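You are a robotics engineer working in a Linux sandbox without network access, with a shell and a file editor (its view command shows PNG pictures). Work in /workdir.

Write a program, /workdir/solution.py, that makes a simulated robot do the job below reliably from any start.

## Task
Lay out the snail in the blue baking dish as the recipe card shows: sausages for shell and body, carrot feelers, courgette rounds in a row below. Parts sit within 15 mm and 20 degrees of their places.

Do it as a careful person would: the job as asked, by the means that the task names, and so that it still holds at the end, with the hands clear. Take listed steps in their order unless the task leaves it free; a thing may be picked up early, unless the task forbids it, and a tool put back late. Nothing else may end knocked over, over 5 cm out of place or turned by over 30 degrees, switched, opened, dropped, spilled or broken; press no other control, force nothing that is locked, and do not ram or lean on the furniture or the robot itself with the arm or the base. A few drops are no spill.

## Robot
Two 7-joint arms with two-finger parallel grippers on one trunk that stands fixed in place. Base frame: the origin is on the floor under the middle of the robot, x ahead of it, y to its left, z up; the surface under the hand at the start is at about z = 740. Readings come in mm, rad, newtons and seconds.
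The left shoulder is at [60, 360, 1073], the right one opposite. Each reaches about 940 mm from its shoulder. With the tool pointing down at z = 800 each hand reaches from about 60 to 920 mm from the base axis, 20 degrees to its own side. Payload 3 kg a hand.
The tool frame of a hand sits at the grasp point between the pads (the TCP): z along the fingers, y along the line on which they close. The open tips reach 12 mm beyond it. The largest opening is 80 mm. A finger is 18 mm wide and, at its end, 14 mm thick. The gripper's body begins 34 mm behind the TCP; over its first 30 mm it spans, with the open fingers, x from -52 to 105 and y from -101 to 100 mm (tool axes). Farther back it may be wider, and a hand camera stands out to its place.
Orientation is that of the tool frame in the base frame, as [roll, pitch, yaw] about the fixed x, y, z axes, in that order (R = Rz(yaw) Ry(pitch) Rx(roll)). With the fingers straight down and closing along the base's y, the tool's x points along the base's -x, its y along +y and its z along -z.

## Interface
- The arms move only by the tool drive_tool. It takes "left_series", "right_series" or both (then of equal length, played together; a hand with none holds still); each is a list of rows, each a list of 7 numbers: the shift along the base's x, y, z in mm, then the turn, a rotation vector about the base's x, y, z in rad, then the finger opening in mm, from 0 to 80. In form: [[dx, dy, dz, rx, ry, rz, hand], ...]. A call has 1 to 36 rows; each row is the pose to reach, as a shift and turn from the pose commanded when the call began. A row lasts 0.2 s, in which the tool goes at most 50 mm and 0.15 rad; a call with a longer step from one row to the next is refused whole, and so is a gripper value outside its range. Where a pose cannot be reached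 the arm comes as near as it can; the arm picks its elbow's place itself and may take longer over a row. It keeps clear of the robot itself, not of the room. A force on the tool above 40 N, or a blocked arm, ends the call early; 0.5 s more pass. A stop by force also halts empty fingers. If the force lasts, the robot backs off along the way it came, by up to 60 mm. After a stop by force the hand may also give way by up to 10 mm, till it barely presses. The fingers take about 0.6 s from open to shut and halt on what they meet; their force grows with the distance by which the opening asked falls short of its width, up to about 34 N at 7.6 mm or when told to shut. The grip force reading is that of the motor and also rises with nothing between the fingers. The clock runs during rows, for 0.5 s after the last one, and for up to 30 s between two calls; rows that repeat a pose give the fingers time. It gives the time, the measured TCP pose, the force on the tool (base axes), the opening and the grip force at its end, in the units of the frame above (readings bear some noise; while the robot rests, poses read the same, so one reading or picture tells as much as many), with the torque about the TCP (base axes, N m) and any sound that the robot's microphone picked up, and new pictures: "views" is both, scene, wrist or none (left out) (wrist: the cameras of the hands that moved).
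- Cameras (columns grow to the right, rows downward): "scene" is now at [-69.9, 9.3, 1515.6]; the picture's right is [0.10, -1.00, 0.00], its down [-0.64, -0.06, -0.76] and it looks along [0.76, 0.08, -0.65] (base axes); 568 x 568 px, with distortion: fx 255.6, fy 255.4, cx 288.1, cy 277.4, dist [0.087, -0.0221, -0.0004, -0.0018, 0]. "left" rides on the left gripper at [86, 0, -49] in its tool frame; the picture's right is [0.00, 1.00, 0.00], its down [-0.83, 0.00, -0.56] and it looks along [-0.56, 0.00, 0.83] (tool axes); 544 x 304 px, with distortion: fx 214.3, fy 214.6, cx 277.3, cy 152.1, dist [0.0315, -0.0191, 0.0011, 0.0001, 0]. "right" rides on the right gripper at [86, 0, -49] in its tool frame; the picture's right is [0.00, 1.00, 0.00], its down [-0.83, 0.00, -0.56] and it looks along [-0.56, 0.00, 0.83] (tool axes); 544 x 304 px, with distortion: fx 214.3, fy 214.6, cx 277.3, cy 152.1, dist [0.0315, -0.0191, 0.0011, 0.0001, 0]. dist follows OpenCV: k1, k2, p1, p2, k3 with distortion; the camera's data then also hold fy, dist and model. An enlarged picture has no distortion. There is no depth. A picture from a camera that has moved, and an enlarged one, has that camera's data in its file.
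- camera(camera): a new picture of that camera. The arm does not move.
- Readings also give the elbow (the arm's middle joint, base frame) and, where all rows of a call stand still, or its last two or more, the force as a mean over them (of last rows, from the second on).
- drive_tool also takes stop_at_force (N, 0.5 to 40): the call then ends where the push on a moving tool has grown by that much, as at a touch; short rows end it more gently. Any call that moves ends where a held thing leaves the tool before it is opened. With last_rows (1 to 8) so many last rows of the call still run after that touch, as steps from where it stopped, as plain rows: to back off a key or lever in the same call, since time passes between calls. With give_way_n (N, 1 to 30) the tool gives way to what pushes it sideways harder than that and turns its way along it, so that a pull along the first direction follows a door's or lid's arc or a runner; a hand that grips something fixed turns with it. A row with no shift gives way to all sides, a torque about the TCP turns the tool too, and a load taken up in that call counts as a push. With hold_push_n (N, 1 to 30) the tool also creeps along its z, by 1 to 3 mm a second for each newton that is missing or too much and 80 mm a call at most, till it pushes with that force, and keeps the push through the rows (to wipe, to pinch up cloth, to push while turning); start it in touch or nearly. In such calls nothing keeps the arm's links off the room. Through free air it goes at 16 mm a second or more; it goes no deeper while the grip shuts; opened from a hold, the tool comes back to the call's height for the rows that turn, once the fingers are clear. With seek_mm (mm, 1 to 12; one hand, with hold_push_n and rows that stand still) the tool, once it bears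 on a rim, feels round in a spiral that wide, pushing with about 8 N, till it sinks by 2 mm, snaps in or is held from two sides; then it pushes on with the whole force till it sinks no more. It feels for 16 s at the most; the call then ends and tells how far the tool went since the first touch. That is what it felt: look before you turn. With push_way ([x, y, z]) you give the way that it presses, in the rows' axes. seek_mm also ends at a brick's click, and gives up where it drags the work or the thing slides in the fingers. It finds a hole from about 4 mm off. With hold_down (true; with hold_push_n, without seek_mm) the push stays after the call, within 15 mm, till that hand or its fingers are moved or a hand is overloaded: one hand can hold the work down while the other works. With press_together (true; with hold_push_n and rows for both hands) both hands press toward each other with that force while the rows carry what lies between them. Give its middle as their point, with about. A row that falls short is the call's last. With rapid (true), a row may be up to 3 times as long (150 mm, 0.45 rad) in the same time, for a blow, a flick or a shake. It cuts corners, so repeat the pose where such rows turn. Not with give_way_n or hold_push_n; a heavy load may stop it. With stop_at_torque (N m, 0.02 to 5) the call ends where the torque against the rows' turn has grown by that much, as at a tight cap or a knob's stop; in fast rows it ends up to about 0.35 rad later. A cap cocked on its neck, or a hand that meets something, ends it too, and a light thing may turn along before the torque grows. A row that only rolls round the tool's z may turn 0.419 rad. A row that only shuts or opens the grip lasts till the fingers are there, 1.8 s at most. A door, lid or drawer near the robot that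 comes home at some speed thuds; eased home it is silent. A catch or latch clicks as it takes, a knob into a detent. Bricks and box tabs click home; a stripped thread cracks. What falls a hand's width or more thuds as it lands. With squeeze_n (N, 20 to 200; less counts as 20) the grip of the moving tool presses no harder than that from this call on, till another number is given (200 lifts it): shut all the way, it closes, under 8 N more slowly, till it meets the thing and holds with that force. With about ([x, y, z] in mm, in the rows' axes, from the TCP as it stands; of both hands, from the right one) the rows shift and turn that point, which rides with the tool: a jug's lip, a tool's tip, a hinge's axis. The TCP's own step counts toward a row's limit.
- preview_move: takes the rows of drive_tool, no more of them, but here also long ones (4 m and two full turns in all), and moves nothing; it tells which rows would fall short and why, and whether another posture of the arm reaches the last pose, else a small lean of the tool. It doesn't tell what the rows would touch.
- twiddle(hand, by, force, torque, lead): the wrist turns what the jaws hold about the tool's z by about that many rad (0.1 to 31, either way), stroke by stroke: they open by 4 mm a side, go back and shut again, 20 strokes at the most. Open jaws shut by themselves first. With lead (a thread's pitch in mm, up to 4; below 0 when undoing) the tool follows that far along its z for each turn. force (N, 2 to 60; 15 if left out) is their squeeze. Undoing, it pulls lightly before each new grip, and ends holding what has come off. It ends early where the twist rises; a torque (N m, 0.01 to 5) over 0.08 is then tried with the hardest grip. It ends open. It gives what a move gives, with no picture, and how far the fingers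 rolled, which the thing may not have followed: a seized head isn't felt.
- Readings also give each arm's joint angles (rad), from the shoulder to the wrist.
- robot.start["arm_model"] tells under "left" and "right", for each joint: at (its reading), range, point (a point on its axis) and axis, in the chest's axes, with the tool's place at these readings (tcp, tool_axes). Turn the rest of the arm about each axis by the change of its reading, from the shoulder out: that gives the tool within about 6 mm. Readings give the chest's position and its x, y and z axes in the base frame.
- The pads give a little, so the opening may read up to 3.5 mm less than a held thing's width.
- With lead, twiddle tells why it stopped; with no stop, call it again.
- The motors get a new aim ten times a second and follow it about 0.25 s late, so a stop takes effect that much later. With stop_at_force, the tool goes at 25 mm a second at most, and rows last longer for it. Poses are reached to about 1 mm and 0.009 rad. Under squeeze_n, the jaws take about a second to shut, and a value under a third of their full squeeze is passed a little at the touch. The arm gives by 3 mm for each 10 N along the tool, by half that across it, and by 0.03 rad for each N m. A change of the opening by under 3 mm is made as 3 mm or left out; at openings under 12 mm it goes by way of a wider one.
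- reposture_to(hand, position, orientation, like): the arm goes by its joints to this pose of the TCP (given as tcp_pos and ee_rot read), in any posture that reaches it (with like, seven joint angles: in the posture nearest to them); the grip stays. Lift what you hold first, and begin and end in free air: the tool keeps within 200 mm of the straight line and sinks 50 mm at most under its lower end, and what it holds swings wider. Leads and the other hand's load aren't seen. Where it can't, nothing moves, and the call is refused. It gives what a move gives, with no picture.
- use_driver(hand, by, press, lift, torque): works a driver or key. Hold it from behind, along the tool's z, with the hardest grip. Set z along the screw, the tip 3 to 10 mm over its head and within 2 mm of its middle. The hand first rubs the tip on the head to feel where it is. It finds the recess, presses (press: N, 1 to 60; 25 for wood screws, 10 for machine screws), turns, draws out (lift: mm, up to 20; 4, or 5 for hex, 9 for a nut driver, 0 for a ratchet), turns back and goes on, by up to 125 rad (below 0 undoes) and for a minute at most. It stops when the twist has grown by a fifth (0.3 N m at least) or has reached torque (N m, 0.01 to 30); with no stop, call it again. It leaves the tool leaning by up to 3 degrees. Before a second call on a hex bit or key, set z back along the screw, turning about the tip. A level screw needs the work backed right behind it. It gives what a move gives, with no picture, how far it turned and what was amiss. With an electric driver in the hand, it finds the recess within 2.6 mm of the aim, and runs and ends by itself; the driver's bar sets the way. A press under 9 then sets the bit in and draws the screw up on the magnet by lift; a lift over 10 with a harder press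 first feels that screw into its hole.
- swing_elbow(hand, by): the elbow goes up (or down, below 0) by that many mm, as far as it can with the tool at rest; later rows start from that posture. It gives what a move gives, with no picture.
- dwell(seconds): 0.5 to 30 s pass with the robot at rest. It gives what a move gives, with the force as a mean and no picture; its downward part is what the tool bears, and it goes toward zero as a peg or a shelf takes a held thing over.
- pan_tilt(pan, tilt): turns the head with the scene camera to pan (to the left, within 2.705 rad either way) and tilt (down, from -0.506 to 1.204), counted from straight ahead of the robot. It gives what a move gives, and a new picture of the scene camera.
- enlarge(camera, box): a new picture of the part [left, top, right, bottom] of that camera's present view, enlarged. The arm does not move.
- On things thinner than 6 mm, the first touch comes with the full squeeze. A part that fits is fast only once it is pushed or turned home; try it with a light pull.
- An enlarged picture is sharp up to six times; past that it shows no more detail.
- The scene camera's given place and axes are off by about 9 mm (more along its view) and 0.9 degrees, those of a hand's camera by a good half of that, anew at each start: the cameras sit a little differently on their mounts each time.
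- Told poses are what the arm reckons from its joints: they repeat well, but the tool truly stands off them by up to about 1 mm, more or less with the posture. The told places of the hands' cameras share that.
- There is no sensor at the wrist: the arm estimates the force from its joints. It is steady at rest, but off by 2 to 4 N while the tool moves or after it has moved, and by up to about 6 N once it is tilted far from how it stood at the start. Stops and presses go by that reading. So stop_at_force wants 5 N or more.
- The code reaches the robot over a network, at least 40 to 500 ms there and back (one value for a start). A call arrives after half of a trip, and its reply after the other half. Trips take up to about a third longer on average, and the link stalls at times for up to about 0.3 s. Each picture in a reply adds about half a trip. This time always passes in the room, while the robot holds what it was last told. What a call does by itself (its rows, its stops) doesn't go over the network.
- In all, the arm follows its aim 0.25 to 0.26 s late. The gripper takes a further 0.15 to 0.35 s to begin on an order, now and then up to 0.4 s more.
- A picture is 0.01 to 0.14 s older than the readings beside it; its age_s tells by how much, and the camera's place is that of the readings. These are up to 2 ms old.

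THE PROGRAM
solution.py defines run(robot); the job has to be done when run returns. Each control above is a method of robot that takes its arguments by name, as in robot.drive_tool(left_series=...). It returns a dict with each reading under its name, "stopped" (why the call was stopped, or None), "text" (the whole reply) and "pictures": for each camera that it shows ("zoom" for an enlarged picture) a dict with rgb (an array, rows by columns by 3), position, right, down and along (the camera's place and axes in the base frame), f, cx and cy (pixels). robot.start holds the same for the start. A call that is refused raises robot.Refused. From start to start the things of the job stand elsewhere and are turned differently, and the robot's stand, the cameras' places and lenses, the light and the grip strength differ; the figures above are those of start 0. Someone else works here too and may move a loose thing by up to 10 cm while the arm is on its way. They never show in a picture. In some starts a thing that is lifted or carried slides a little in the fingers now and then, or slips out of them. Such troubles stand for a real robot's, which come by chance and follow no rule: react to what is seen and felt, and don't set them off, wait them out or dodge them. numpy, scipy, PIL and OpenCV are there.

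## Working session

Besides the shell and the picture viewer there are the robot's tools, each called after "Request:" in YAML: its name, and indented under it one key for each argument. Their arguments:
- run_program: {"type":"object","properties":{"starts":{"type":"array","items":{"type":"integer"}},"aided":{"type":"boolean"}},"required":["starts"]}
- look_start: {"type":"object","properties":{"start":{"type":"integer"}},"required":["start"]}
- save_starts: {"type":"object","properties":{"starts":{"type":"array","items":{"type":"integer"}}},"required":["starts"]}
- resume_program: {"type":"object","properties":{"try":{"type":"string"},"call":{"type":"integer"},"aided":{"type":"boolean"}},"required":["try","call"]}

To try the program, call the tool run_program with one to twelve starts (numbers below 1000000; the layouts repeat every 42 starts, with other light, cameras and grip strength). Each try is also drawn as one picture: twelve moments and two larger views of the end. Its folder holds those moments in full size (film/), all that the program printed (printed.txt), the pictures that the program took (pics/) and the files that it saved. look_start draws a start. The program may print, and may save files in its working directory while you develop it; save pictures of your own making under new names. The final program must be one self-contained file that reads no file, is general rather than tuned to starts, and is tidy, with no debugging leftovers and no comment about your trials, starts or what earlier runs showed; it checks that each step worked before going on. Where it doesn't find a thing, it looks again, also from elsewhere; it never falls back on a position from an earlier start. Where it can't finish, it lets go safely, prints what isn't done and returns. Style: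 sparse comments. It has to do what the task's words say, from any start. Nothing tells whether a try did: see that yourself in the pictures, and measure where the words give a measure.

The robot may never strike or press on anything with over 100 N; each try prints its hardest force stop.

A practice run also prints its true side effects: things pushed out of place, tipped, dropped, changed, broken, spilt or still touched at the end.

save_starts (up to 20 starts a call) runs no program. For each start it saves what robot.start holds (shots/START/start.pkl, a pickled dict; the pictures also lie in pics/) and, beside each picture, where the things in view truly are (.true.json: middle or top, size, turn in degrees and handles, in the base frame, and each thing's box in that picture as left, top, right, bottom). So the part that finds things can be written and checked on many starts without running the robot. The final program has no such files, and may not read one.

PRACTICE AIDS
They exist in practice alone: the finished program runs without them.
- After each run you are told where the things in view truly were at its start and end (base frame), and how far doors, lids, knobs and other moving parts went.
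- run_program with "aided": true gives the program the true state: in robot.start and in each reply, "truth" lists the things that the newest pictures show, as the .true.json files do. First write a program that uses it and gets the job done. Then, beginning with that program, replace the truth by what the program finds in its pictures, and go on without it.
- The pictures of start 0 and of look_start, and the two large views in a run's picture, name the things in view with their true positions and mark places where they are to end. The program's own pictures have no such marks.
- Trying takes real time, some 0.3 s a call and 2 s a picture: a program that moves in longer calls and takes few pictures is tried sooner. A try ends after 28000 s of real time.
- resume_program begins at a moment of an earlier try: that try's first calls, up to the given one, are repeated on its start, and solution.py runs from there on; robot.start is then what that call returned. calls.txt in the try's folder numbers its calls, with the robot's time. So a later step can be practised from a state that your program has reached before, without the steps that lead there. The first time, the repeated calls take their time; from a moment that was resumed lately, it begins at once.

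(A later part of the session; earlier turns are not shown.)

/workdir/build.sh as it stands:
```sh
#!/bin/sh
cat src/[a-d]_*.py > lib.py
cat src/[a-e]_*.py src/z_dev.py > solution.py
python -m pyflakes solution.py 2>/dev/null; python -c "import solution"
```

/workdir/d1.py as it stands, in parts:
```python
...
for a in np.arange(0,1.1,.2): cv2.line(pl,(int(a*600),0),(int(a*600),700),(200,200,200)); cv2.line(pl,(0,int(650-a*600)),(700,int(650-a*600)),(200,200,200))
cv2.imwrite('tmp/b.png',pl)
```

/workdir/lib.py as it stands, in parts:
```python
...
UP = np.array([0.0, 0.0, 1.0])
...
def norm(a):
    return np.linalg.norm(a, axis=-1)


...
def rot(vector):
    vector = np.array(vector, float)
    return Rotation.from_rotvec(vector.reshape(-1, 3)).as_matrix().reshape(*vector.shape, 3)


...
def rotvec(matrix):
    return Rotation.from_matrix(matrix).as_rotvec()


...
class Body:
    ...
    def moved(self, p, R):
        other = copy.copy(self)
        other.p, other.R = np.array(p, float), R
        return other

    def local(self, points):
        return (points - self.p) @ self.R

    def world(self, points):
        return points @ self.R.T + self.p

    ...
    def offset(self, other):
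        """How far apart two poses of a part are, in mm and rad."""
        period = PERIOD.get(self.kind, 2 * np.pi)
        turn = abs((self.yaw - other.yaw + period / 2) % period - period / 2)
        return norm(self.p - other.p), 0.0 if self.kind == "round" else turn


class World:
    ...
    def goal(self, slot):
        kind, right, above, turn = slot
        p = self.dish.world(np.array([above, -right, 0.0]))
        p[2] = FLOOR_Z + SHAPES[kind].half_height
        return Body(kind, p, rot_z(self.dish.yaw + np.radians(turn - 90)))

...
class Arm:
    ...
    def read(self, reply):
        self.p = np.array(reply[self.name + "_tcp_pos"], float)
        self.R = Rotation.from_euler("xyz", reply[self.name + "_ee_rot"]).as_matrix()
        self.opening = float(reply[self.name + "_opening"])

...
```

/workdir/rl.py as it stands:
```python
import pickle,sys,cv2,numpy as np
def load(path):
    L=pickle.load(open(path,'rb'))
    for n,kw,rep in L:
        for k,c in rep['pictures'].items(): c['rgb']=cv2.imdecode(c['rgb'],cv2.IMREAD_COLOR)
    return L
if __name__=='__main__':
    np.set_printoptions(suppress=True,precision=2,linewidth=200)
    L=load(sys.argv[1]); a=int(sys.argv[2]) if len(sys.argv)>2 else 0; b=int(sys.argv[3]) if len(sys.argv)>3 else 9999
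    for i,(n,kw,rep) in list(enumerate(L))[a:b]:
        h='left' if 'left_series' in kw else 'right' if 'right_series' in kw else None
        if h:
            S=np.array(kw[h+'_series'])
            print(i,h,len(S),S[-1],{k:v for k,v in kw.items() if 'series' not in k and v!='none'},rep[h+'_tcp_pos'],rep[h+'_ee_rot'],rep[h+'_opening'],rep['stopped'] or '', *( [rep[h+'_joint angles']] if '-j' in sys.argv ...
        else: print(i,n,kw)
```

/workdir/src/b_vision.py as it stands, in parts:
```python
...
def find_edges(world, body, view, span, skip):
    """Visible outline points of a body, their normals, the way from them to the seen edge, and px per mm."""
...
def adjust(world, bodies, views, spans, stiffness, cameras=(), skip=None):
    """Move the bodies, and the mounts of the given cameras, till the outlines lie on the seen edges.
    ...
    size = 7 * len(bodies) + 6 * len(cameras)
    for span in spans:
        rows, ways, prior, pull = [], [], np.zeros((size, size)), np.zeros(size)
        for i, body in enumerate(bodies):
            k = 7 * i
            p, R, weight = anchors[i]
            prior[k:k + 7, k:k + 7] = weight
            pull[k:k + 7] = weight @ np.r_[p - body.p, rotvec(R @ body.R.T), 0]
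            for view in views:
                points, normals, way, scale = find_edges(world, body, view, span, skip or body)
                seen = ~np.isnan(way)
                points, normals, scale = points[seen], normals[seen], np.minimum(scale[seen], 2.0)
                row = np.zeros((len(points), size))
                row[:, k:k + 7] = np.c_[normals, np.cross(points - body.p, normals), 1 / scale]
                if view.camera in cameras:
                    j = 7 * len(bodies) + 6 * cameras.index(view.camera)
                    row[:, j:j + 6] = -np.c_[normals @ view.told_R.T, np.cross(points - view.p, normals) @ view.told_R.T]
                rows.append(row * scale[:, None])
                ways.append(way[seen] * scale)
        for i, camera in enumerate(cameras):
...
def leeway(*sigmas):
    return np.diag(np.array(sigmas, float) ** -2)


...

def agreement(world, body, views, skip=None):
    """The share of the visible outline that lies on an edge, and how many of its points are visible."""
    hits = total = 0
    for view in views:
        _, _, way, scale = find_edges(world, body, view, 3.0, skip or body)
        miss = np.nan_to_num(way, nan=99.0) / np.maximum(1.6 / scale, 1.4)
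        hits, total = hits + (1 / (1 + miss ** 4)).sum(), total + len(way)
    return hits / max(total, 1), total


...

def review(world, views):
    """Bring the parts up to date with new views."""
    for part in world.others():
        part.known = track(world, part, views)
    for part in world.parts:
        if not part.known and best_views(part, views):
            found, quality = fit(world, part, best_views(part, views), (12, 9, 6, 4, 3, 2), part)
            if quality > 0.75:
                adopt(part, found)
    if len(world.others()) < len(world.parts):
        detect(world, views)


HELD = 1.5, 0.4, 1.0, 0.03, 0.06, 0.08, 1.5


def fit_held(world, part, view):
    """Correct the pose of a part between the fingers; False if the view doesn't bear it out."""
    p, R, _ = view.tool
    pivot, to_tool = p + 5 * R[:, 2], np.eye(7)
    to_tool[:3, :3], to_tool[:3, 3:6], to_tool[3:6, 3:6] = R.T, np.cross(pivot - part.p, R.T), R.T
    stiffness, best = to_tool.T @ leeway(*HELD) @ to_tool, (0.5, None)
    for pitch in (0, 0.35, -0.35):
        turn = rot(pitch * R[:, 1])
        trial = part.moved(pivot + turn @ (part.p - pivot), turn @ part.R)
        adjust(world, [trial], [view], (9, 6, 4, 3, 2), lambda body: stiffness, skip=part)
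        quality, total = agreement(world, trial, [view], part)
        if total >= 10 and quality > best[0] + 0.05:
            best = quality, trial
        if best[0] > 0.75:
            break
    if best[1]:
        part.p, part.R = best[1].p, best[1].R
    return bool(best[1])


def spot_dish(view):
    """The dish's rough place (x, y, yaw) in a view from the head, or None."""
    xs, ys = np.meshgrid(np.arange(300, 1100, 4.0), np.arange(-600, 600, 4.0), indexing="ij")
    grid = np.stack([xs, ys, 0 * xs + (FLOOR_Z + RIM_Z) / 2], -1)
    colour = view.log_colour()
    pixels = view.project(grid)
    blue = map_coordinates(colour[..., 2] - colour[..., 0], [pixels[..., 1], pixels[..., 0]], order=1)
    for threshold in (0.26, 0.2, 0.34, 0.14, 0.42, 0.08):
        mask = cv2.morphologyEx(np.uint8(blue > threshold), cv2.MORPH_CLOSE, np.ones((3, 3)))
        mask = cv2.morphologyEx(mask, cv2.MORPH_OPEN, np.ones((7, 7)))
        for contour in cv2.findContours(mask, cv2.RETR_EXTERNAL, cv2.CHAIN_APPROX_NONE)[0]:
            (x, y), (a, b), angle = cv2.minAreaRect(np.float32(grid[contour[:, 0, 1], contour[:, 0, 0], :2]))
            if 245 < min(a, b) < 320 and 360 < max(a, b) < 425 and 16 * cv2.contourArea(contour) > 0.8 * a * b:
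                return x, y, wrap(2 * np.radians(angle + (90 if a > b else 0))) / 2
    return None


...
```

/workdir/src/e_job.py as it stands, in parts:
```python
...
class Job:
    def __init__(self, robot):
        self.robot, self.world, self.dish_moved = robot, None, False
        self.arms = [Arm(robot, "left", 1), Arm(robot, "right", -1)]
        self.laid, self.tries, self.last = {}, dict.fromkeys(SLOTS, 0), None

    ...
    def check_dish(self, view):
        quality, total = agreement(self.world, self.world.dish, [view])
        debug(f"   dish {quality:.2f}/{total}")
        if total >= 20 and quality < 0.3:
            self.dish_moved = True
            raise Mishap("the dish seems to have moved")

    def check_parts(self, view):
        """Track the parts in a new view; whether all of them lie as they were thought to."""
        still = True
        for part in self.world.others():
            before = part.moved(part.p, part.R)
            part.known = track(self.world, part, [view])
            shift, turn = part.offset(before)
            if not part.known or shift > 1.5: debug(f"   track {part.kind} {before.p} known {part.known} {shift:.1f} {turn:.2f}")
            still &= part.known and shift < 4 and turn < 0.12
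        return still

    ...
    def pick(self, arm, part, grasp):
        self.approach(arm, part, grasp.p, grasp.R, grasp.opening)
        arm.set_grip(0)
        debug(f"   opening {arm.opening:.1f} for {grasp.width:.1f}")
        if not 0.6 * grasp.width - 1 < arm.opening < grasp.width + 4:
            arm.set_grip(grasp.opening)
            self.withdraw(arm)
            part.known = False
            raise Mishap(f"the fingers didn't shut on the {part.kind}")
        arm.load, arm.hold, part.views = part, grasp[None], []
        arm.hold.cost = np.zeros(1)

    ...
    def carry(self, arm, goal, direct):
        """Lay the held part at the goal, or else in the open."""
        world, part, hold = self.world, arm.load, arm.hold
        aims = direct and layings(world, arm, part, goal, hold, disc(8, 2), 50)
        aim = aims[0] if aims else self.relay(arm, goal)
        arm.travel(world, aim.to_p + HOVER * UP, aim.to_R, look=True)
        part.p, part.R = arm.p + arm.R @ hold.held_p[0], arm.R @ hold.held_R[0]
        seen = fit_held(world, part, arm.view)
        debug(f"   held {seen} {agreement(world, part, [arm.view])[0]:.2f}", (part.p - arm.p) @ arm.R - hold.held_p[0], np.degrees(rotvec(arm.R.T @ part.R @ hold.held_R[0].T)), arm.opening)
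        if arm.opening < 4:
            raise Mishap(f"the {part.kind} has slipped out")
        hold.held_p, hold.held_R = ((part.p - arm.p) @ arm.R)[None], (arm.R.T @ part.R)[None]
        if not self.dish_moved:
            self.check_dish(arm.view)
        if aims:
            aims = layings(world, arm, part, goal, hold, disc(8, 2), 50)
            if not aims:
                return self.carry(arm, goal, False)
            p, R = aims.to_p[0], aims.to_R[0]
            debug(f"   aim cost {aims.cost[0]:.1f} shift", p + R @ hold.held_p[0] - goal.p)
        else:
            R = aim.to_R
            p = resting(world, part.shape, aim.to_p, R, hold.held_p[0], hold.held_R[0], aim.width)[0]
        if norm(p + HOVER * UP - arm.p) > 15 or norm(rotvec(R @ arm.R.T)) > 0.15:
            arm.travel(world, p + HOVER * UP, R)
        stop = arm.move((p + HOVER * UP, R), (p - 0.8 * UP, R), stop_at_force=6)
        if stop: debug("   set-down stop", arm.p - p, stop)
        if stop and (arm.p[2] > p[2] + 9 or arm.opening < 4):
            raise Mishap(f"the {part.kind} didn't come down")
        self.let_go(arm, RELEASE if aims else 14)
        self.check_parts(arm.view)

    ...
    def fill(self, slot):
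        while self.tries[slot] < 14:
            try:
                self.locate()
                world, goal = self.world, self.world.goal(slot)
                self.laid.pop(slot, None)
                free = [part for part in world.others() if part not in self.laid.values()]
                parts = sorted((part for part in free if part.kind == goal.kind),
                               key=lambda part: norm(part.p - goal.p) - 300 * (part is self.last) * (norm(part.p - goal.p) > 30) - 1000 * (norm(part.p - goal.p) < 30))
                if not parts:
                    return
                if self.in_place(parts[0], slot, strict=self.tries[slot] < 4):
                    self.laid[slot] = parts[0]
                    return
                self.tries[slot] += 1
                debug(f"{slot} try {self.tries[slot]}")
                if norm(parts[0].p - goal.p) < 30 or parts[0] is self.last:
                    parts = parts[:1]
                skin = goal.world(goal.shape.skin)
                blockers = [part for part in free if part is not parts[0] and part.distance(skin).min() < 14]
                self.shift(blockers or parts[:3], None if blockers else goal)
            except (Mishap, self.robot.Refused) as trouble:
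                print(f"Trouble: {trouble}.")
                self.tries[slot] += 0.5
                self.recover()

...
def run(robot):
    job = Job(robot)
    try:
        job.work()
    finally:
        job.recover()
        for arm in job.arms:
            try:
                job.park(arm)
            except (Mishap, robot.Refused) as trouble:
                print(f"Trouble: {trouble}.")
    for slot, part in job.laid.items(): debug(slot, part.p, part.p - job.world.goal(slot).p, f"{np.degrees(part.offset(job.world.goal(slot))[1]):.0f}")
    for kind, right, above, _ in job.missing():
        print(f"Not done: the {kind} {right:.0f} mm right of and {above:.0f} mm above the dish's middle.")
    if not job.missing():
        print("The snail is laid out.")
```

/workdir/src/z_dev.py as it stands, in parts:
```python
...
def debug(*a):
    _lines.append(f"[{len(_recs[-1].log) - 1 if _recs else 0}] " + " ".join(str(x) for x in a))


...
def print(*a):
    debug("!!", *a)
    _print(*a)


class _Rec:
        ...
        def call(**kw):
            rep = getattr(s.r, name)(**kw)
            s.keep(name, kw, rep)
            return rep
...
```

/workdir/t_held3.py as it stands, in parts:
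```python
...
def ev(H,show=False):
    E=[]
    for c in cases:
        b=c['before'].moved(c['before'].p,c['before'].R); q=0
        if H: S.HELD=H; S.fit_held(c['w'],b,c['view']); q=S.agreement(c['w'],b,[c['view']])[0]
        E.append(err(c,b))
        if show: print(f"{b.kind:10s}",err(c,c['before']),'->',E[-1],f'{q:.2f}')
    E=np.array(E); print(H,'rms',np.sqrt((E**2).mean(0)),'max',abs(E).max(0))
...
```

View /workdir/tmp/a.png

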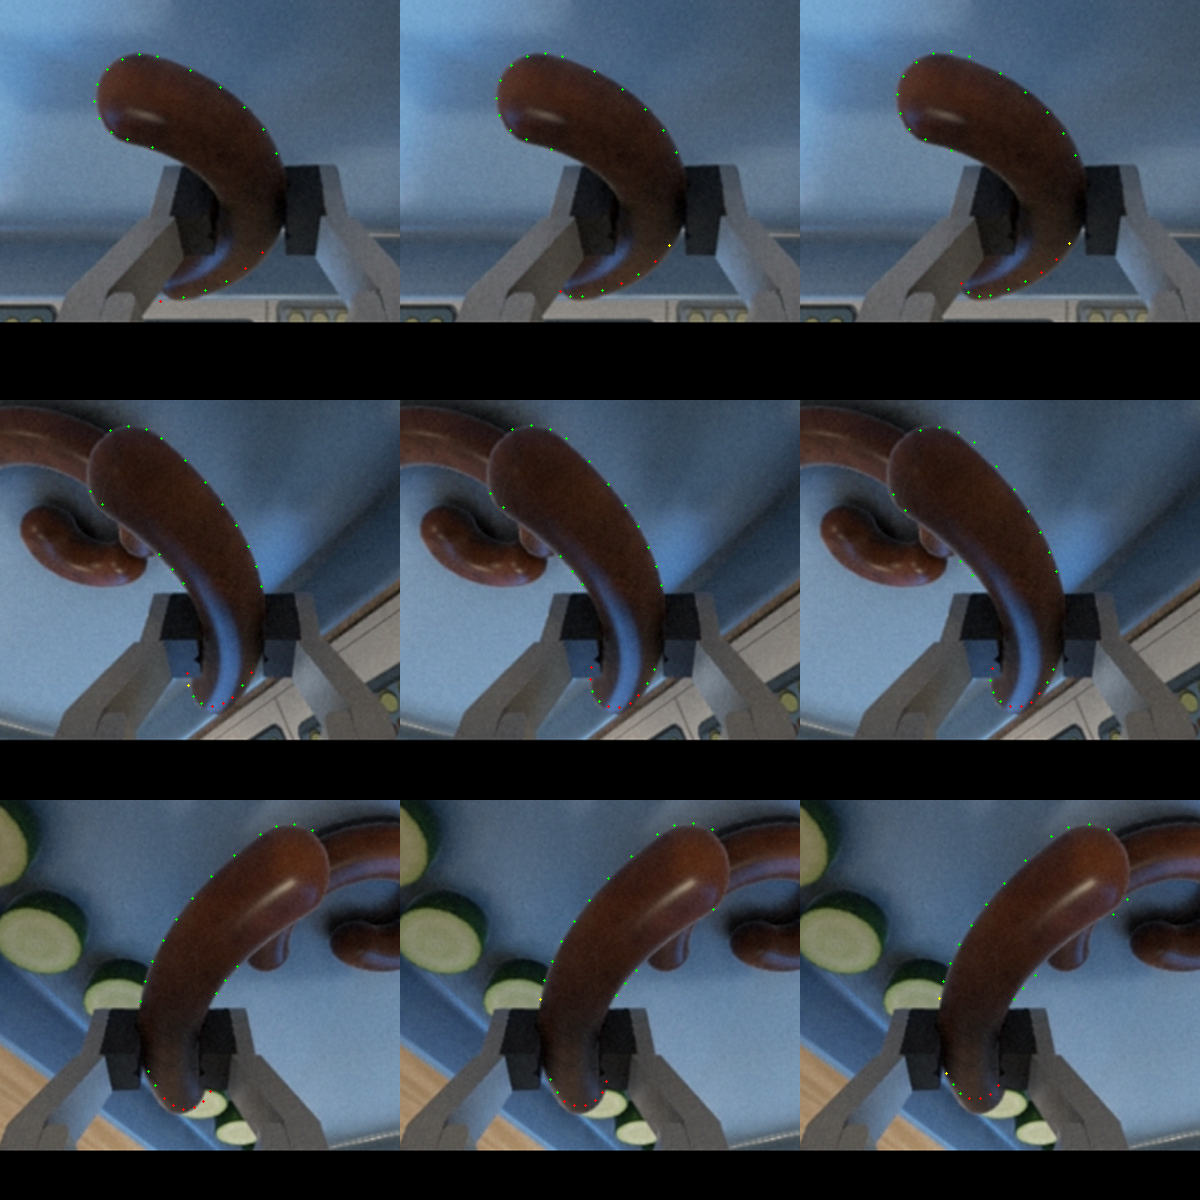

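```bash
cd /workdir && cat > t_dish.py <<'EOF'
import sys,numpy as np,solution as S,pickle
sys.modules['lib']=S
np.set_printoptions(suppress=True,precision=1,linewidth=200)
cases=pickle.load(open('tmp/hover.pkl','rb'))
out=[]
for w,v,i in cases:
    r=[]
    for d in [(0,0),(12,0),(0,12),(40,30)]:
        dish=w.dish.moved(w.dish.p+(*d,0),w.dish.R); old=w.dish; w.dish=dish
        P,N,way,sc=S.find_edges(w,dish,v,6,None); w.dish=old
        if len(P)<8: break
        r.append(f"{len(P)} nan{np.isnan(way).mean():.2f} ok{(abs(np.nan_to_num(way,nan=99))<4).mean():.2f}")
    if r: print(' | '.join(r))
EOF
python t_dish.py
```

```text
21 nan0.05 ok0.95 | 18 nan0.06 ok0.61 | 20 nan0.00 ok1.00 | 14 nan1.00 ok0.00
29 nan0.00 ok1.00 | 28 nan0.00 ok0.54 | 28 nan0.00 ok0.54 | 24 nan1.00 ok0.00
13 nan0.00 ok1.00 | 8 nan0.12 ok0.00 | 11 nan0.00 ok0.91
29 nan0.00 ok1.00 | 28 nan0.00 ok0.36 | 29 nan0.00 ok0.66 | 28 nan0.96 ok0.04
12 nan0.00 ok1.00 | 9 nan0.22 ok0.78 | 10 nan0.00 ok0.30
15 nan0.27 ok0.73 | 15 nan0.60 ok0.27 | 13 nan0.62 ok0.31
22 nan0.00 ok1.00 | 26 nan0.69 ok0.23 | 23 nan0.04 ok0.74 | 34 nan0.97 ok0.03
27 nan0.00 ok1.00 | 26 nan0.31 ok0.27 | 28 nan0.00 ok1.00 | 36 nan0.92 ok0.03
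62 nan0.08 ok0.92 | 62 nan0.11 ok0.87 | 61 nan0.10 ok0.90 | 57 nan0.33 ok0.44
28 nan0.00 ok1.00 | 21 nan0.05 ok0.95 | 29 nan0.83 ok0.17 | 15 nan1.00 ok0.00
30 nan0.00 ok1.00 | 30 nan0.37 ok0.53 | 31 nan0.35 ok0.45 | 24 nan0.96 ok0.00
12 nan0.00 ok1.00 | 10 nan0.00 ok0.00 | 9 nan0.00 ok1.00 | 13 nan0.77 ok0.23
43 nan0.05 ok0.95 | 45 nan0.09 ok0.42 | 43 nan0.47 ok0.49 | 48 nan0.73 ok0.10
33 nan0.21 ok0.67 | 33 nan0.24 ok0.64 | 34 nan0.29 ok0.50 | 35 nan0.37 ok0.31
29 nan0.00 ok1.00 | 31 nan0.55 ok0.00 | 29 nan0.00 ok1.00 | 34 nan0.82 ok0.00
42 nan0.00 ok1.00 | 43 nan0.49 ok0.37 | 41 nan0.15 ok0.83 | 39 nan0.79 ok0.21
42 nan0.00 ok0.98 | 42 nan0.19 ok0.40 | 39 nan0.08 ok0.87 | 41 nan0.71 ok0.00
35 nan0.03 ok0.97 | 34 nan0.21 ok0.41 | 35 nan0.03 ok0.63 | 39 nan0.74 ok0.23
30 nan0.00 ok1.00 | 30 nan0.20 ok0.37 | 31 nan0.00 ok0.61 | 40 nan0.93 ok0.03
29 nan0.00 ok1.00 | 26 nan0.46 ok0.00 | 29 nan0.00 ok1.00 | 20 nan1.00 ok0.00
30 nan0.00 ok1.00 | 31 nan0.06 ok0.74 | 30 nan0.47 ok0.43 | 26 nan0.73 ok0.27
11 nan0.00 ok1.00 | 9 nan1.00 ok0.00 | 10 nan0.00 ok1.00
45 nan0.00 ok1.00 | 44 nan0.05 ok0.34 | 45 nan0.20 ok0.78 | 47 nan0.77 ok0.13
29 nan0.00 ok1.00 | 28 nan0.07 ok0.54 | 29 nan0.03 ok0.48 | 28 nan0.61 ok0.11
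```

```bash
cd /workdir && python - <<'EOF'
p='/workdir/src/b_vision.py'; s=open(p).read()
a=s.index('HELD = 1.5'); b=s.index('def spot_dish(view):')
s=s[:a]+'''def fit_held(world, part, view):
    """Correct the pose of a part between the fingers where the view clearly shows that it has slid."""
    p, R, _ = view.tool
    pivot, to_tool = p + 5 * R[:, 2], np.eye(7)
    to_tool[:3, :3], to_tool[:3, 3:6], to_tool[3:6, 3:6] = R.T, np.cross(pivot - part.p, R.T), R.T
    stiffness, best, found = to_tool.T @ leeway(1.5, 0.6, 1.5, 0.15, 0.1, 0.1, 1.5) @ to_tool, 0.45, None
    for slide, pitch in ((0, 0), (0, 0.35), (0, -0.35), (10, 0), (-10, 0)):
        turn = rot(pitch * R[:, 1])
        trial = part.moved(pivot + turn @ (part.p - pivot) + slide * R[:, 0], turn @ part.R)
        adjust(world, [trial], [view], (9, 6, 4, 3, 2), lambda body: stiffness, skip=part)
        quality, total = agreement(world, trial, [view], part)
        if total >= 10 and quality > best:
            best, found = quality + 0.15, trial
        if best > 0.85:
            break
    if found:
        change = np.r_[found.world(part.local(pivot)) - pivot, rotvec(found.R @ part.R.T)].reshape(2, 3) @ R
        shift, turn = change ** 5 / (change ** 4 + np.array([[1.8, 2.0, 1.8], [0.2, 0.08, 0.14]]) ** 4) @ R.T
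        part.p, part.R = pivot + shift + rot(turn) @ (part.p - pivot), rot(turn) @ part.R
    return bool(found)


'''+s[b:]
s=s.replace('''def agreement(world, body, views, skip=None):''','''def agreement(world, body, views, skip=None, tolerance=1.4):''')
s=s.replace('''find_edges(world, body, view, 3.0, skip or body)
        miss = np.nan_to_num(way, nan=99.0) / np.maximum(1.6 / scale, 1.4)''','''find_edges(world, body, view, tolerance + 1.6, skip or body)
        miss = np.nan_to_num(way, nan=99.0) / np.maximum(1.6 / scale, tolerance)''')
open(p,'w').write(s)
p='/workdir/src/e_job.py'; s=open(p).read()
s=s.replace('''        quality, total = agreement(self.world, self.world.dish, [view])
        debug(f"   dish {quality:.2f}/{total}")
        if total >= 20 and quality < 0.3:
''','''        quality, total = agreement(self.world, self.world.dish, [view], tolerance=4.5)
        if total >= 15 and quality < 0.7: debug(f"   dish {quality:.2f}/{total}")
        self.trust -= 1
        if total >= 15 and quality < 0.35 and self.trust < 0:
''')
s=s.replace('''        self.robot, self.world, self.dish_moved = robot, None, False
''','''        self.robot, self.world, self.dish_moved, self.trust = robot, None, False, 0
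''')
s=s.replace('''        review(world, views)
        self.dish_moved = False
''','''        review(world, views)
        self.dish_moved, self.trust = False, 3
''')
s=s.replace('''        for view in views:
            self.check_dish(view)
        for part''','''        for view in views:
            self.check_dish(view)
        adjust(self.world, [self.world.dish], views, (8, 5, 3, 2), sliding)
        for part''')
s=s.replace("(p - 0.8 * UP, R), stop_at_force=6)","(p - 1.0 * UP, R), stop_at_force=6)")
s=s.replace('''        if stop: debug("   set-down stop", arm.p - p, stop)''','''        if stop: debug("   set-down stop", arm.p - p, stop[:75] if "as much as" not in stop else "")''')
s=s.replace('''        debug(f"   opening {arm.opening:.1f} for {grasp.width:.1f}")
''','''        if abs(grasp.width - arm.opening - 2) > 2: debug(f"   opening {arm.opening:.1f} for {grasp.width:.1f}")
''')
s=s.replace('''        debug(f"   held {seen} {agreement(world, part, [arm.view])[0]:.2f}", (part.p - arm.p) @ arm.R - hold.held_p[0], np.degrees(rotvec(arm.R.T @ part.R @ hold.held_R[0].T)), arm.opening)
''','''        _d = (part.p - arm.p) @ arm.R - hold.held_p[0], np.degrees(rotvec(arm.R.T @ part.R @ hold.held_R[0].T))
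        if not seen or norm(_d[0]) > 1 or norm(_d[1]) > 2: debug(f"   held {seen} {agreement(world, part, [arm.view])[0]:.2f}", *_d, arm.opening)
''')
s=s.replace('''            debug(f"   aim cost''','''            if aims.cost[0] > 1.5: debug(f"   aim cost''')
s=s.replace('''                debug(f"{slot} try {self.tries[slot]}")
''','''                if self.tries[slot] > 1: debug(f"{slot} try {self.tries[slot]}")
''')
s=s.replace('''    for slot, part in job.laid.items(): debug(slot, part.p, part.p - job.world.goal(slot).p, f"{np.degrees(part.offset(job.world.goal(slot))[1]):.0f}")
''','''    debug("END", " ".join(f"{slot[0][:2]}:{part.offset(job.world.goal(slot))[0]:.0f}/{np.degrees(part.offset(job.world.goal(slot))[1]):.0f}" for slot, part in job.laid.items()), "DISH", job.world.dish.p[0], job.world.dish.p[1], job.world.dish.yaw)
''')
s=s.replace("shift > 1.5: debug","shift > 2.5: debug")
open(p,'w').write(s)
EOF
./build.sh; sed -i 's/S.HELD=H; //' t_held3.py; python -c "
from t_held3 import *
ev(1,True)"
```

```text
round      [0.2 0.4 1.4 0.  4.9] -> [-0.1  0.4  1.4  0.   2.2] 0.90
round      [-1.1 -0.2  1.1  0.   4. ] -> [-1.2 -0.2  1.1  0.   3.1] 0.83
round      [0.3 0.6 3.6 0.  4.9] -> [0.3 0.6 3.4 0.  4.2] 0.78
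round      [0.2 0.  4.2 0.  5. ] -> [0.1 0.  4.2 0.  3.9] 0.79
round      [0.2 0.3 2.7 0.  4.7] -> [0.1 0.3 2.7 0.  3.1] 0.87
round      [0.2 0.  3.4 0.  2.2] -> [0.2 0.  3.4 0.  2.2] 0.69
round      [-0.7 -0.3  3.   0.   4.7] -> [-0.9 -0.3  2.8  0.   2.6] 0.88
horseshoe  [-0.8  1.9  2.4 -2.4  1.6] -> [-0.3  1.9  2.4 -4.5  1.5] 0.52
tight      [-1.7  2.   6.6 -1.7 14.1] -> [-1.4  2.1  6.1 -0.6 14.8] 0.72
tight      [-1.2  0.3  4.3  0.6  5.5] -> [-1.1  0.3  4.2  0.6  5.1] 0.76
long       [-0.   1.4  3.1 -0.2  1.4] -> [-0.   1.3  2.9 -0.3  1.4] 0.22
long       [-1.2 -0.6  0.1 -0.4  2.3] -> [-1.2 -0.6  0.  -0.4  2.2] 0.40
short      [ 1.9  1.8  1.8 -2.5  4.1] -> [ 1.9  1.8  1.8 -2.5  3.9] 0.47
short      [ 5.2  0.8  7.7 -0.1 42.6] -> [ 5.3  0.8  7.9 -0.1 42.9] 0.58
short      [-3.7  1.2  6.  -0.9  6.3] -> [-3.7  1.2  6.1 -0.9  6.4] 0.66
straight   [ 0.4  0.   0.4 -0.1  0.6] -> [ 0.4  0.   0.4 -0.1  0.6] 0.92
straight   [-0.  -0.4 -0.1  0.2  1.2] -> [-0.  -0.4 -0.1  0.2  1.2] 0.79
carrot     [-0.7  0.5  0.6  0.6  2.5] -> [-0.7  0.5  0.6  0.6  2.4] 0.73
carrot     [-1.3  0.5 -1.  -0.1  2.3] -> [-1.3  0.5 -1.  -0.1  2.3] 0.80
1 rms [ 1.7  0.9  3.5  1.2 10.8] max [ 5.3  2.1  7.9  4.5 42.9]
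```

Request:
run_program:
  starts: [1,2,3]

```text
start 1: the program ran to its end; ended at 609 s after 187 calls; force stops 0; side effects: none; picture: runs/015_start1/film.png
truly, at the start (base frame, mm): tight curled sausage middle [532.0, 265.0, 752.0], turned 86.0 degrees; horseshoe sausage middle [877.0, 540.0, 761.0], turned -136.0 degrees; short curved sausage middle [545.0, 379.0, 760.0], turned 24.0 degrees; short curved sausage middle [715.0, 433.0, 761.0], turned 86.0 degrees; long curved sausage middle [736.0, 556.0, 759.0], turned 101.0 degrees; long curved sausage middle [591.0, 503.0, 761.0], turned 69.0 degrees; straight sausage middle [514.0, -194.0, 749.0], turned -72.0 degrees; straight sausage middle [790.0, -272.0, 761.0], turned 0.0 degrees; carrot stick middle [901.0, -190.0, 755.0], turned 31.0 degrees; carrot stick middle [703.0, -322.0, 746.0], turned -170.0 degrees; courgette round middle [784.0, -107.0, 759.0], turned -13.0 degrees; courgette round middle [879.0, -268.0, 759.0], turned 147.0 degrees; courgette round middle [720.0, -125.0, 759.0], turned 10.0 degrees; courgette round middle [772.0, -205.0, 759.0], turned 0.0 degrees; courgette round middle [516.0, -89.0, 747.0], turned -38.0 degrees; courgette round middle [657.0, -216.0, 759.0], turned 160.0 degrees
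truly, at the end (base frame, mm): tight curled sausage middle [756.0, 149.0, 767.0], turned -176.0 degrees; horseshoe sausage middle [737.0, 185.0, 767.0], turned 3.0 degrees; short curved sausage middle [716.0, 123.0, 767.0], turned 135.0 degrees; short curved sausage middle [791.0, 122.0, 767.0], turned -136.0 degrees; long curved sausage middle [688.0, 210.0, 767.0], turned 46.0 degrees; long curved sausage middle [787.0, 210.0, 767.0], turned -45.0 degrees; straight sausage middle [666.0, 105.0, 767.0], turned -90.0 degrees; straight sausage middle [711.0, 32.0, 767.0], turned -22.0 degrees; carrot stick middle [791.0, 34.0, 764.0], turned 18.0 degrees; carrot stick middle [784.0, -19.0, 764.0], turned 141.0 degrees; courgette round middle [627.0, 120.0, 765.0], turned 129.0 degrees; courgette round middle [625.0, 268.0, 765.0], turned -36.0 degrees; courgette round middle [624.0, 71.0, 765.0], turned -109.0 degrees; courgette round middle [628.0, 222.0, 765.0], turned 57.0 degrees; courgette round middle [626.0, 19.0, 765.0], turned 166.0 degrees; courgette round middle [623.0, 171.0, 765.0], turned 113.0 degrees
The snail is laid out.

start 2: the program ran to its end; ended at 572 s after 202 calls; force stops 0; side effects: none; picture: runs/015_start2/film.png
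truly, at the start (base frame, mm): tight curled sausage middle [472.0, 236.0, 749.0], turned -47.0 degrees; horseshoe sausage middle [708.0, 317.0, 761.0], turned -4.0 degrees; short curved sausage middle [628.0, 498.0, 761.0], turned -125.0 degrees; short curved sausage middle [807.0, 458.0, 761.0], turned 24.0 degrees; long curved sausage middle [714.0, 418.0, 761.0], turned -112.0 degrees; long curved sausage middle [449.0, 329.0, 749.0], turned 98.0 degrees; straight sausage middle [572.0, -304.0, 761.0], turned -168.0 degrees; straight sausage middle [716.0, -375.0, 757.0], turned 129.0 degrees; carrot stick middle [800.0, -172.0, 758.0], turned -90.0 degrees; carrot stick middle [830.0, -337.0, 758.0], turned 8.0 degrees; courgette round middle [757.0, -277.0, 759.0], turned -104.0 degrees; courgette round middle [856.0, -206.0, 753.0], turned 147.0 degrees; courgette round middle [848.0, -294.0, 755.0], turned -91.0 degrees; courgette round middle [698.0, -261.0, 759.0], turned 120.0 degrees; courgette round middle [622.0, -162.0, 759.0], turned 22.0 degrees; courgette round middle [605.0, -247.0, 759.0], turned 160.0 degrees
truly, at the end (base frame, mm): tight curled sausage middle [705.0, 92.0, 767.0], turned -179.0 degrees; horseshoe sausage middle [688.0, 133.0, 767.0], turned 1.0 degrees; short curved sausage middle [665.0, 69.0, 767.0], turned 135.0 degrees; short curved sausage middle [745.0, 69.0, 767.0], turned -135.0 degrees; long curved sausage middle [735.0, 159.0, 767.0], turned -44.0 degrees; long curved sausage middle [640.0, 158.0, 767.0], turned -134.0 degrees; straight sausage middle [620.0, 58.0, 767.0], turned -90.0 degrees; straight sausage middle [657.0, -18.0, 767.0], turned -22.0 degrees; carrot stick middle [742.0, -17.0, 764.0],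 turned -163.0 degrees; carrot stick middle [731.0, -67.0, 764.0], turned -40.0 degrees; courgette round middle [574.0, 121.0, 765.0], turned 33.0 degrees; courgette round middle [577.0, 169.0, 765.0], turned 2.0 degrees; courgette round middle [574.0, 219.0, 765.0], turned 36.0 degrees; courgette round middle [577.0, 69.0, 765.0], turned 149.0 degrees; courgette round middle [574.0, -81.0, 765.0], turned 146.0 degrees; courgette round middle [577.0, 21.0, 765.0], turned -137.0 degrees
Trouble: the dish seems to have moved.
Trouble: the blue dish isn't in sight.
The snail is laid out.

start 3: the program ran to its end; ended at 725 s after 215 calls; force stops 0; side effects: none; picture: runs/015_start3/film.png
truly, at the start (base frame, mm): tight curled sausage middle [625.0, 376.0, 761.0], turned -155.0 degrees; horseshoe sausage middle [757.0, 353.0, 761.0], turned 178.0 degrees; short curved sausage middle [593.0, 476.0, 761.0], turned -3.0 degrees; short curved sausage middle [805.0, 549.0, 761.0], turned -167.0 degrees; long curved sausage middle [750.0, 464.0, 761.0], turned -165.0 degrees; long curved sausage middle [488.0, 419.0, 755.0], turned -93.0 degrees; straight sausage middle [516.0, -242.0, 761.0], turned -161.0 degrees; straight sausage middle [755.0, -307.0, 761.0], turned -56.0 degrees; carrot stick middle [853.0, -175.0, 753.0], turned -116.0 degrees; carrot stick middle [704.0, -122.0, 758.0], turned -143.0 degrees; courgette round middle [766.0, -131.0, 759.0], turned -153.0 degrees; courgette round middle [735.0, -197.0, 759.0], turned -40.0 degrees; courgette round middle [852.0, -243.0, 754.0], turned -99.0 degrees; courgette round middle [662.0, -286.0, 759.0], turned 155.0 degrees; courgette round middle [473.0, -149.0, 747.0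], turned 35.0 degrees; courgette round middle [477.0, -65.0, 747.0], turned -100.0 degrees
truly, at the end (base frame, mm): tight curled sausage middle [703.0, 145.0, 767.0], turned 178.0 degrees; horseshoe sausage middle [689.0, 186.0, 767.0], turned 1.0 degrees; short curved sausage middle [743.0, 123.0, 767.0], turned -134.0 degrees; short curved sausage middle [667.0, 121.0, 767.0], turned 135.0 degrees; long curved sausage middle [738.0, 211.0, 767.0], turned -45.0 degrees; long curved sausage middle [640.0, 209.0, 767.0], turned 44.0 degrees; straight sausage middle [620.0, 107.0, 767.0], turned -90.0 degrees; straight sausage middle [659.0, 35.0, 767.0], turned 158.0 degrees; carrot stick middle [734.0, -17.0, 764.0], turned 140.0 degrees; carrot stick middle [742.0, 34.0, 764.0], turned -162.0 degrees; courgette round middle [578.0, 120.0, 765.0], turned -123.0 degrees; courgette round middle [574.0, 172.0, 765.0], turned 157.0 degrees; courgette round middle [575.0, 271.0, 765.0], turned 151.0 degrees; courgette round middle [577.0, 220.0, 765.0], turned -63.0 degrees; courgette round middle [574.0, 73.0, 765.0], turned 171.0 degrees; courgette round middle [579.0, 21.0, 765.0], turned 112.0 degrees
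Trouble: something has moved.
Trouble: something has moved.
The snail is laid out.
```

```bash
cd /workdir; for s in 1 2 3; do echo == $s; grep -v "direct True" runs/015_start$s/debug.txt | cut -c1-200; done
```

```text
== 1
[24]    dish 0.48/27
[25]    set-down stop [ 0.2  0.7 -0.2] 
[33]    set-down stop [-0.5  0.3  0.1] 
[40]    set-down stop [ 0.4  0.4 -0.4] 
[48]    set-down stop [0.2 0.1 0.2] 
[65]    set-down stop [ 0.9 -0.1  0. ] 
[67]   right takes round [ 878.2 -266.3  759. ] tilt 0 cost 2.9 direct False lean 14
[70]    relay costs [1.9 2.  2.  2.  2.  2.1]
[74] ('round', -150, -95.3, 0) try 2
[80]    held True 0.55 [-0.  -0.3 -0. ] [ 4.4 -0.1 -0. ] 33.1
[80]    aim cost 2.2 shift [ 2.  -2.   1.6]
[88]    opening 20.5 for 20.1
[98]    held True 0.79 [-6.7 -0.   5.2] [ 0.  -0.6  0. ] 46.7
[101]    track tight [755.6 144.5 767. ] known True 3.8 0.08
[105]    opening 19.4 for 19.3
[106]    aim cost 1.7 shift [ 4.  4. -0.]
[109]   left takes long [735.7 556.1 758.3] tilt 26 cost 2.6 direct False lean 0
[112]    relay costs [1.4 1.4 1.4 1.4 1.4 1.5]
[114]    set-down stop [0.2 0.1 1.2] 
[116]    track long [778.9 479.3 761. ] known True 3.6 0.03
[116] ('long', -85.2, -27.5, 135) try 2
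[136]    dish 0.67/16
[144]    set-down stop [-0.4  0.  -0.2] 
[154]    track horseshoe [735.9 183.7 767. ] known True 3.3 0.02
[154]    track tight [755.6 148.7 767. ] known True 2.9 0.02
[154]   right takes carrot [ 899.8 -188.9  753.4] tilt 21 cost 6.5 direct False lean 21
[158]    relay costs [2.6 3.2 2.6 2.8 2.8 2.7]
[162] ('carrot', 86.0, 71.6, 108) try 2
[169]    set-down stop [-0.4 -0.2  0.1] 
[176]    aim cost 1.8 shift [ 4. -2. -0.]
[177]    set-down stop [ 0.2 -0.1  1.8] 
[187] END ro:0/0 ro:2/0 ro:2/0 ro:3/0 ro:2/0 ro:4/0 ro:2/0 ho:1/2 ti:6/4 lo:6/0 lo:6/0 sh:2/1 sh:3/0 st:3/0 st:4/0 ca:1/1 ca:3/1 DISH 718.9576934072282 120.00072295621769 -6.518492699643258e-05
[187] !! The snail is laid out.
[187] real 881 s, cpu 48 s
== 2
[24]    set-down stop [-0.4  0.4 -0. ] 
[31]    set-down stop [0.3 0.1 0.3] 
[38]    set-down stop [ 0.1  0.5 -0.1] 
[45]    set-down stop [ 0.3 -0.3  0.4] 
[55]   right takes round [ 856.8 -207.5  753.3] tilt 22 cost 3.9 direct False lean 9
[59]    relay costs [2.1 2.1 2.1 2.1 2.2 2.2]
[61]    set-down stop [-0.   0.4  0.2] 
[63] ('round', -100, -95.3, 0) try 2
[71]   right takes round [ 848.3 -294.8  754.3] tilt 34 cost 6.5 direct False lean 18
[74]    relay costs [2.8 2.8 2.8 2.9 2.8 2.9]
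[78]    track round [ 550.8 -193.1  759. ] known True 3.3 0.00
[78] ('round', -150, -95.3, 0) try 2
[92]    set-down stop [-0.2 -0.3  0.1] 
[99]    held True 0.65 [-0.3 -0.  -0.2] [-0.  -2.2  0. ] 47.9
[106]    aim cost 1.5 shift [ 2.  4. -0.]
[114]    set-down stop [ 0.1  0.4 -0.3] 
[121]    dish 0.35/20
[121] !! Trouble: the dish seems to have moved.
[128] !! Trouble: the blue dish isn't in sight.
[139]    set-down stop [0.5 0.3 0.5] 
[141] ('short', -4.4, 69.8, -45) try 2.5
[146]    dish 0.40/20
[146]    aim cost 2.2 shift [ 4. -4. -0.]
[147]    set-down stop [ 0.4  0.2 -0.3] 
[149]   left takes short [627.6 497.3 760.9] tilt 4 cost 2.5 direct False lean 0
[152]    relay costs [2.5 2.6 2.6 2.6 2.6 2.6]
[156] ('short', -4.4, -0.5, -135) try 2
[160]    aim cost 2.3 shift [-4. -4. -0.]
[161]    set-down stop [-0.2  0.4  0.4] 
[192]    set-down stop [-0.3  0.5  0.1] 
[202] END ro:1/0 ro:1/0 ro:3/0 ro:3/0 ro:2/0 ro:2/0 ro:1/0 ho:1/1 ti:2/1 lo:4/1 lo:4/1 sh:6/0 sh:6/0 st:3/0 st:2/0 ca:1/1 ca:1/1 DISH 670.1015260234275 68.3294146984434 -0.0016788228533917674
[202] !! The snail is laid out.
[202] real 894 s, cpu 55 s
== 3
[25]    set-down stop [ 0.3 -0.3 -0. ] 
[33]    set-down stop [ 0.5  0.1 -0.2] 
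[44]    track round [578.4  21.2 765. ] known False 0.0 0.00
[50]    track carrot [ 854.1 -174.4  752.9] known False 0.0 0.00
[50] !! Trouble: something has moved.
[53] ('round', 0, -95.3, 0) try 2.5
[66]    set-down stop [-0.5  0.  -0.4] 
[68]    track round [577.9 120.8 765. ] known False 0.0 0.00
[81]   right takes round [ 853.3 -241.9  754.1] tilt 28 cost 3.9 direct False lean 9
[84]    relay costs [2.8 2.8 2.9 2.8 2.9 2.9]
[88]    track round [691.   -0.3 765. ] known True 3.6 0.00
[88] ('round', -150, -95.3, 0) try 2
[95]    set-down stop [ 0.3 -0.   0.3] 
[102]    held True 0.79 [-0.9  0.7  2.5] [ 0.  -0.1  2.5] 18.2
[109]    held True 0.66 [0.2 0.  1. ] [-0.3  1.6 -0. ] 21.7
[112]   left takes long [749.5 465.  761. ] tilt 0 cost 2.5 direct False lean 0
[115]    relay costs [3.1 3.1 3.1 3.1 3.1 3.1]
[116]    held True 0.70 [-0.   0.   0.3] [-2.4  0.   0. ] 17.5
[119] ('long', -85.1, 63.1, 45) try 2
[124]    held True 0.33 [-0.  -0.1 -1.8] [ 0.8 -5.   0.4] 17.1
[124]    aim cost 3.1 shift [ 4.  6. -0.]
[125]    set-down stop [0.5 0.4 5.8] 
[127]   left takes long [488.8 419.7 753.6] tilt 51 cost 2.7 direct False lean 6
[130]    relay costs [1.7 1.7 1.8 1.8 1.9 2.1]
[134]    track long [530.8 399.4 761. ] known True 5.0 0.02
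[134] ('long', -85.2, -27.5, 135) try 2
[146]    dish 0.56/30
[180]    track carrot [ 853.6 -174.2  752.4] known False 0.0 0.00
[180] !! Trouble: something has moved.
[183] ('carrot', 137.3, 61.5, 50) try 2.5
[183]   nudge carrot [ 859.1 -172.1  746.5] now 1000.0 then 5.1
[191] ('carrot', 137.3, 61.5, 50) try 3.5
[191]   nudge carrot [ 849.8 -170.8  746.5] now 1000.0 then 5.9
[200] ('carrot', 137.3, 61.5, 50) try 4.5
[205]    set-down stop [-0.   0.6  2.3] 
[215] END ro:1/0 ro:4/0 ro:3/0 ro:4/0 ro:2/0 ro:2/0 ro:1/0 ho:2/1 ti:2/2 lo:7/0 lo:4/1 sh:3/0 sh:4/0 st:3/0 st:1/0 ca:1/0 ca:3/1 DISH 670.5957017836612 121.033540265961 0.0006023546889394418
[215] !! The snail is laid out.
[215] real 1014 s, cpu 62 s
```

```bash
cd /workdir && cat > pics.py <<'EOF'
"""pics.py run call... : montage of the pictures of these calls"""
import sys,numpy as np,cv2,rl
L=rl.load(f'runs/{sys.argv[1]}/log.pkl'); ims=[]
for i in map(int,sys.argv[2:]):
    for k,c in L[i][2]['pictures'].items():
        im=c['rgb'].copy()
        if k=='scene': im=im[130:434,12:556].copy()
        ims.append(cv2.putText(im,f'{i} {k}',(4,16),0,0.6,(255,255,0),2))
n=3 if len(ims)>4 else 2
while len(ims)%n: ims.append(ims[0]*0)
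cv2.imwrite('tmp/b.png',np.vstack([np.hstack(ims[i:i+n]) for i in range(0,len(ims),n)])[...,::-1])
EOF
python rl.py runs/015_start2/log.pkl 119 140 | cut -c1-150; python pics.py 015_start2 121 124 125 126 129 146 196 199 200
```

```text
119 left 1 [-0.2   0.08  0.24  0.   -0.    0.    0.  ] {'squeeze_n': 20} [798.3, 456.0, 767.3] [3.142, 0.002, -2.562] 18.0 
120 left 24 [ -38.47 -323.94   55.26    0.      0.     -2.34    0.  ] {} [759.1, 132.8, 822.2] [-3.14, -0.002, 1.386] 18.0 
121 left 5 [ -6.85 -59.1    0.64  -0.    -0.    -0.43   0.  ] {'views': 'wrist'} [752.3, 73.1, 822.1] [3.137, 0.002, 0.958] 18.0 
122 left 1 [ 0.07  0.05  0.24  0.    0.   -0.    0.  ] {'squeeze_n': 20} [752.4, 73.3, 823.3] [3.137, 0.002, 0.96] 18.0 
123 left 21 [-272.5   486.73  196.98   -0.      0.      2.18    0.  ] {} [479.9, 560.1, 1020.4] [-3.14, 0.002, 3.14] 18.0 
124 camera {'camera': 'scene'}
125 pan_tilt {'pan': 0.0, 'tilt': 0.8}
126 pan_tilt {'pan': 0.3, 'tilt': 0.65}
127 pan_tilt {'pan': -0.3, 'tilt': 0.65}
128 pan_tilt {'pan': 0.0, 'tilt': 0.5}
129 left 1 [ 0.03 -0.03 -0.12  0.    0.    0.    0.  ] {'squeeze_n': 20} [479.9, 560.1, 1020.3] [-3.14, 0.002, 3.14] 18.0 
130 camera {'camera': 'scene'}
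131 left 16 [ 130.52 -473.02  -90.09    0.      0.      0.74    0.  ] {'views': 'wrist'} [610.7, 86.8, 929.2] [-3.14, -0.005, -2.402] 18.0 
132 left 9 [-10.03  40.08  70.23   0.    -0.    -0.85   0.  ] {'views': 'wrist'} [600.1, 126.6, 1000.1] [-3.14, 0.004, 3.035] 18.0 
133 left 15 [40.17 70.1  -0.05  0.    0.   -1.47  0.  ] {'views': 'wrist'} [640.6, 196.9, 999.9] [-3.141, -0.002, 1.569] 18.0 
134 left 16 [-160.58  363.03   20.05   -0.     -0.      1.57    0.  ] {} [479.7, 560.2, 1019.9] [3.14, -0.003, 3.138] 18.0 
135 right 20 [130.5  607.07 -89.81  -0.     0.    -0.56  40.  ] {'views': 'wrist'} [610.6, 47.3, 929.7] [-3.138, 0.0, 2.579] 40.3 
136 right 9 [-10.06 -40.07  70.1    0.    -0.     0.86  40.  ] {'views': 'wrist'} [600.9, 6.6, 999.7] [3.142, 0.004, -2.845] 40.3 
137 right 15 [ 39.82 -69.9    0.11  -0.     0.     1.48  40.  ] {'views': 'wrist'} [640.8, -63.6, 999.9] [3.14, -0.003, -1.366] 40.3 
138 left 10 [  82.24 -128.47 -203.05   -0.     -0.      0.      0.  ] {'views': 'wrist'} [562.4, 431.2, 816.9] [-3.142, 0.002, 3.138] 17.9 
139 left 3 [ -0.07   0.12 -50.99  -0.     0.     0.     0.  ] {'stop_at_force': 6} [562.7, 431.9, 767.4] [-3.142, 0.002, 3.138] 18.0 stopped in row 3 
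```

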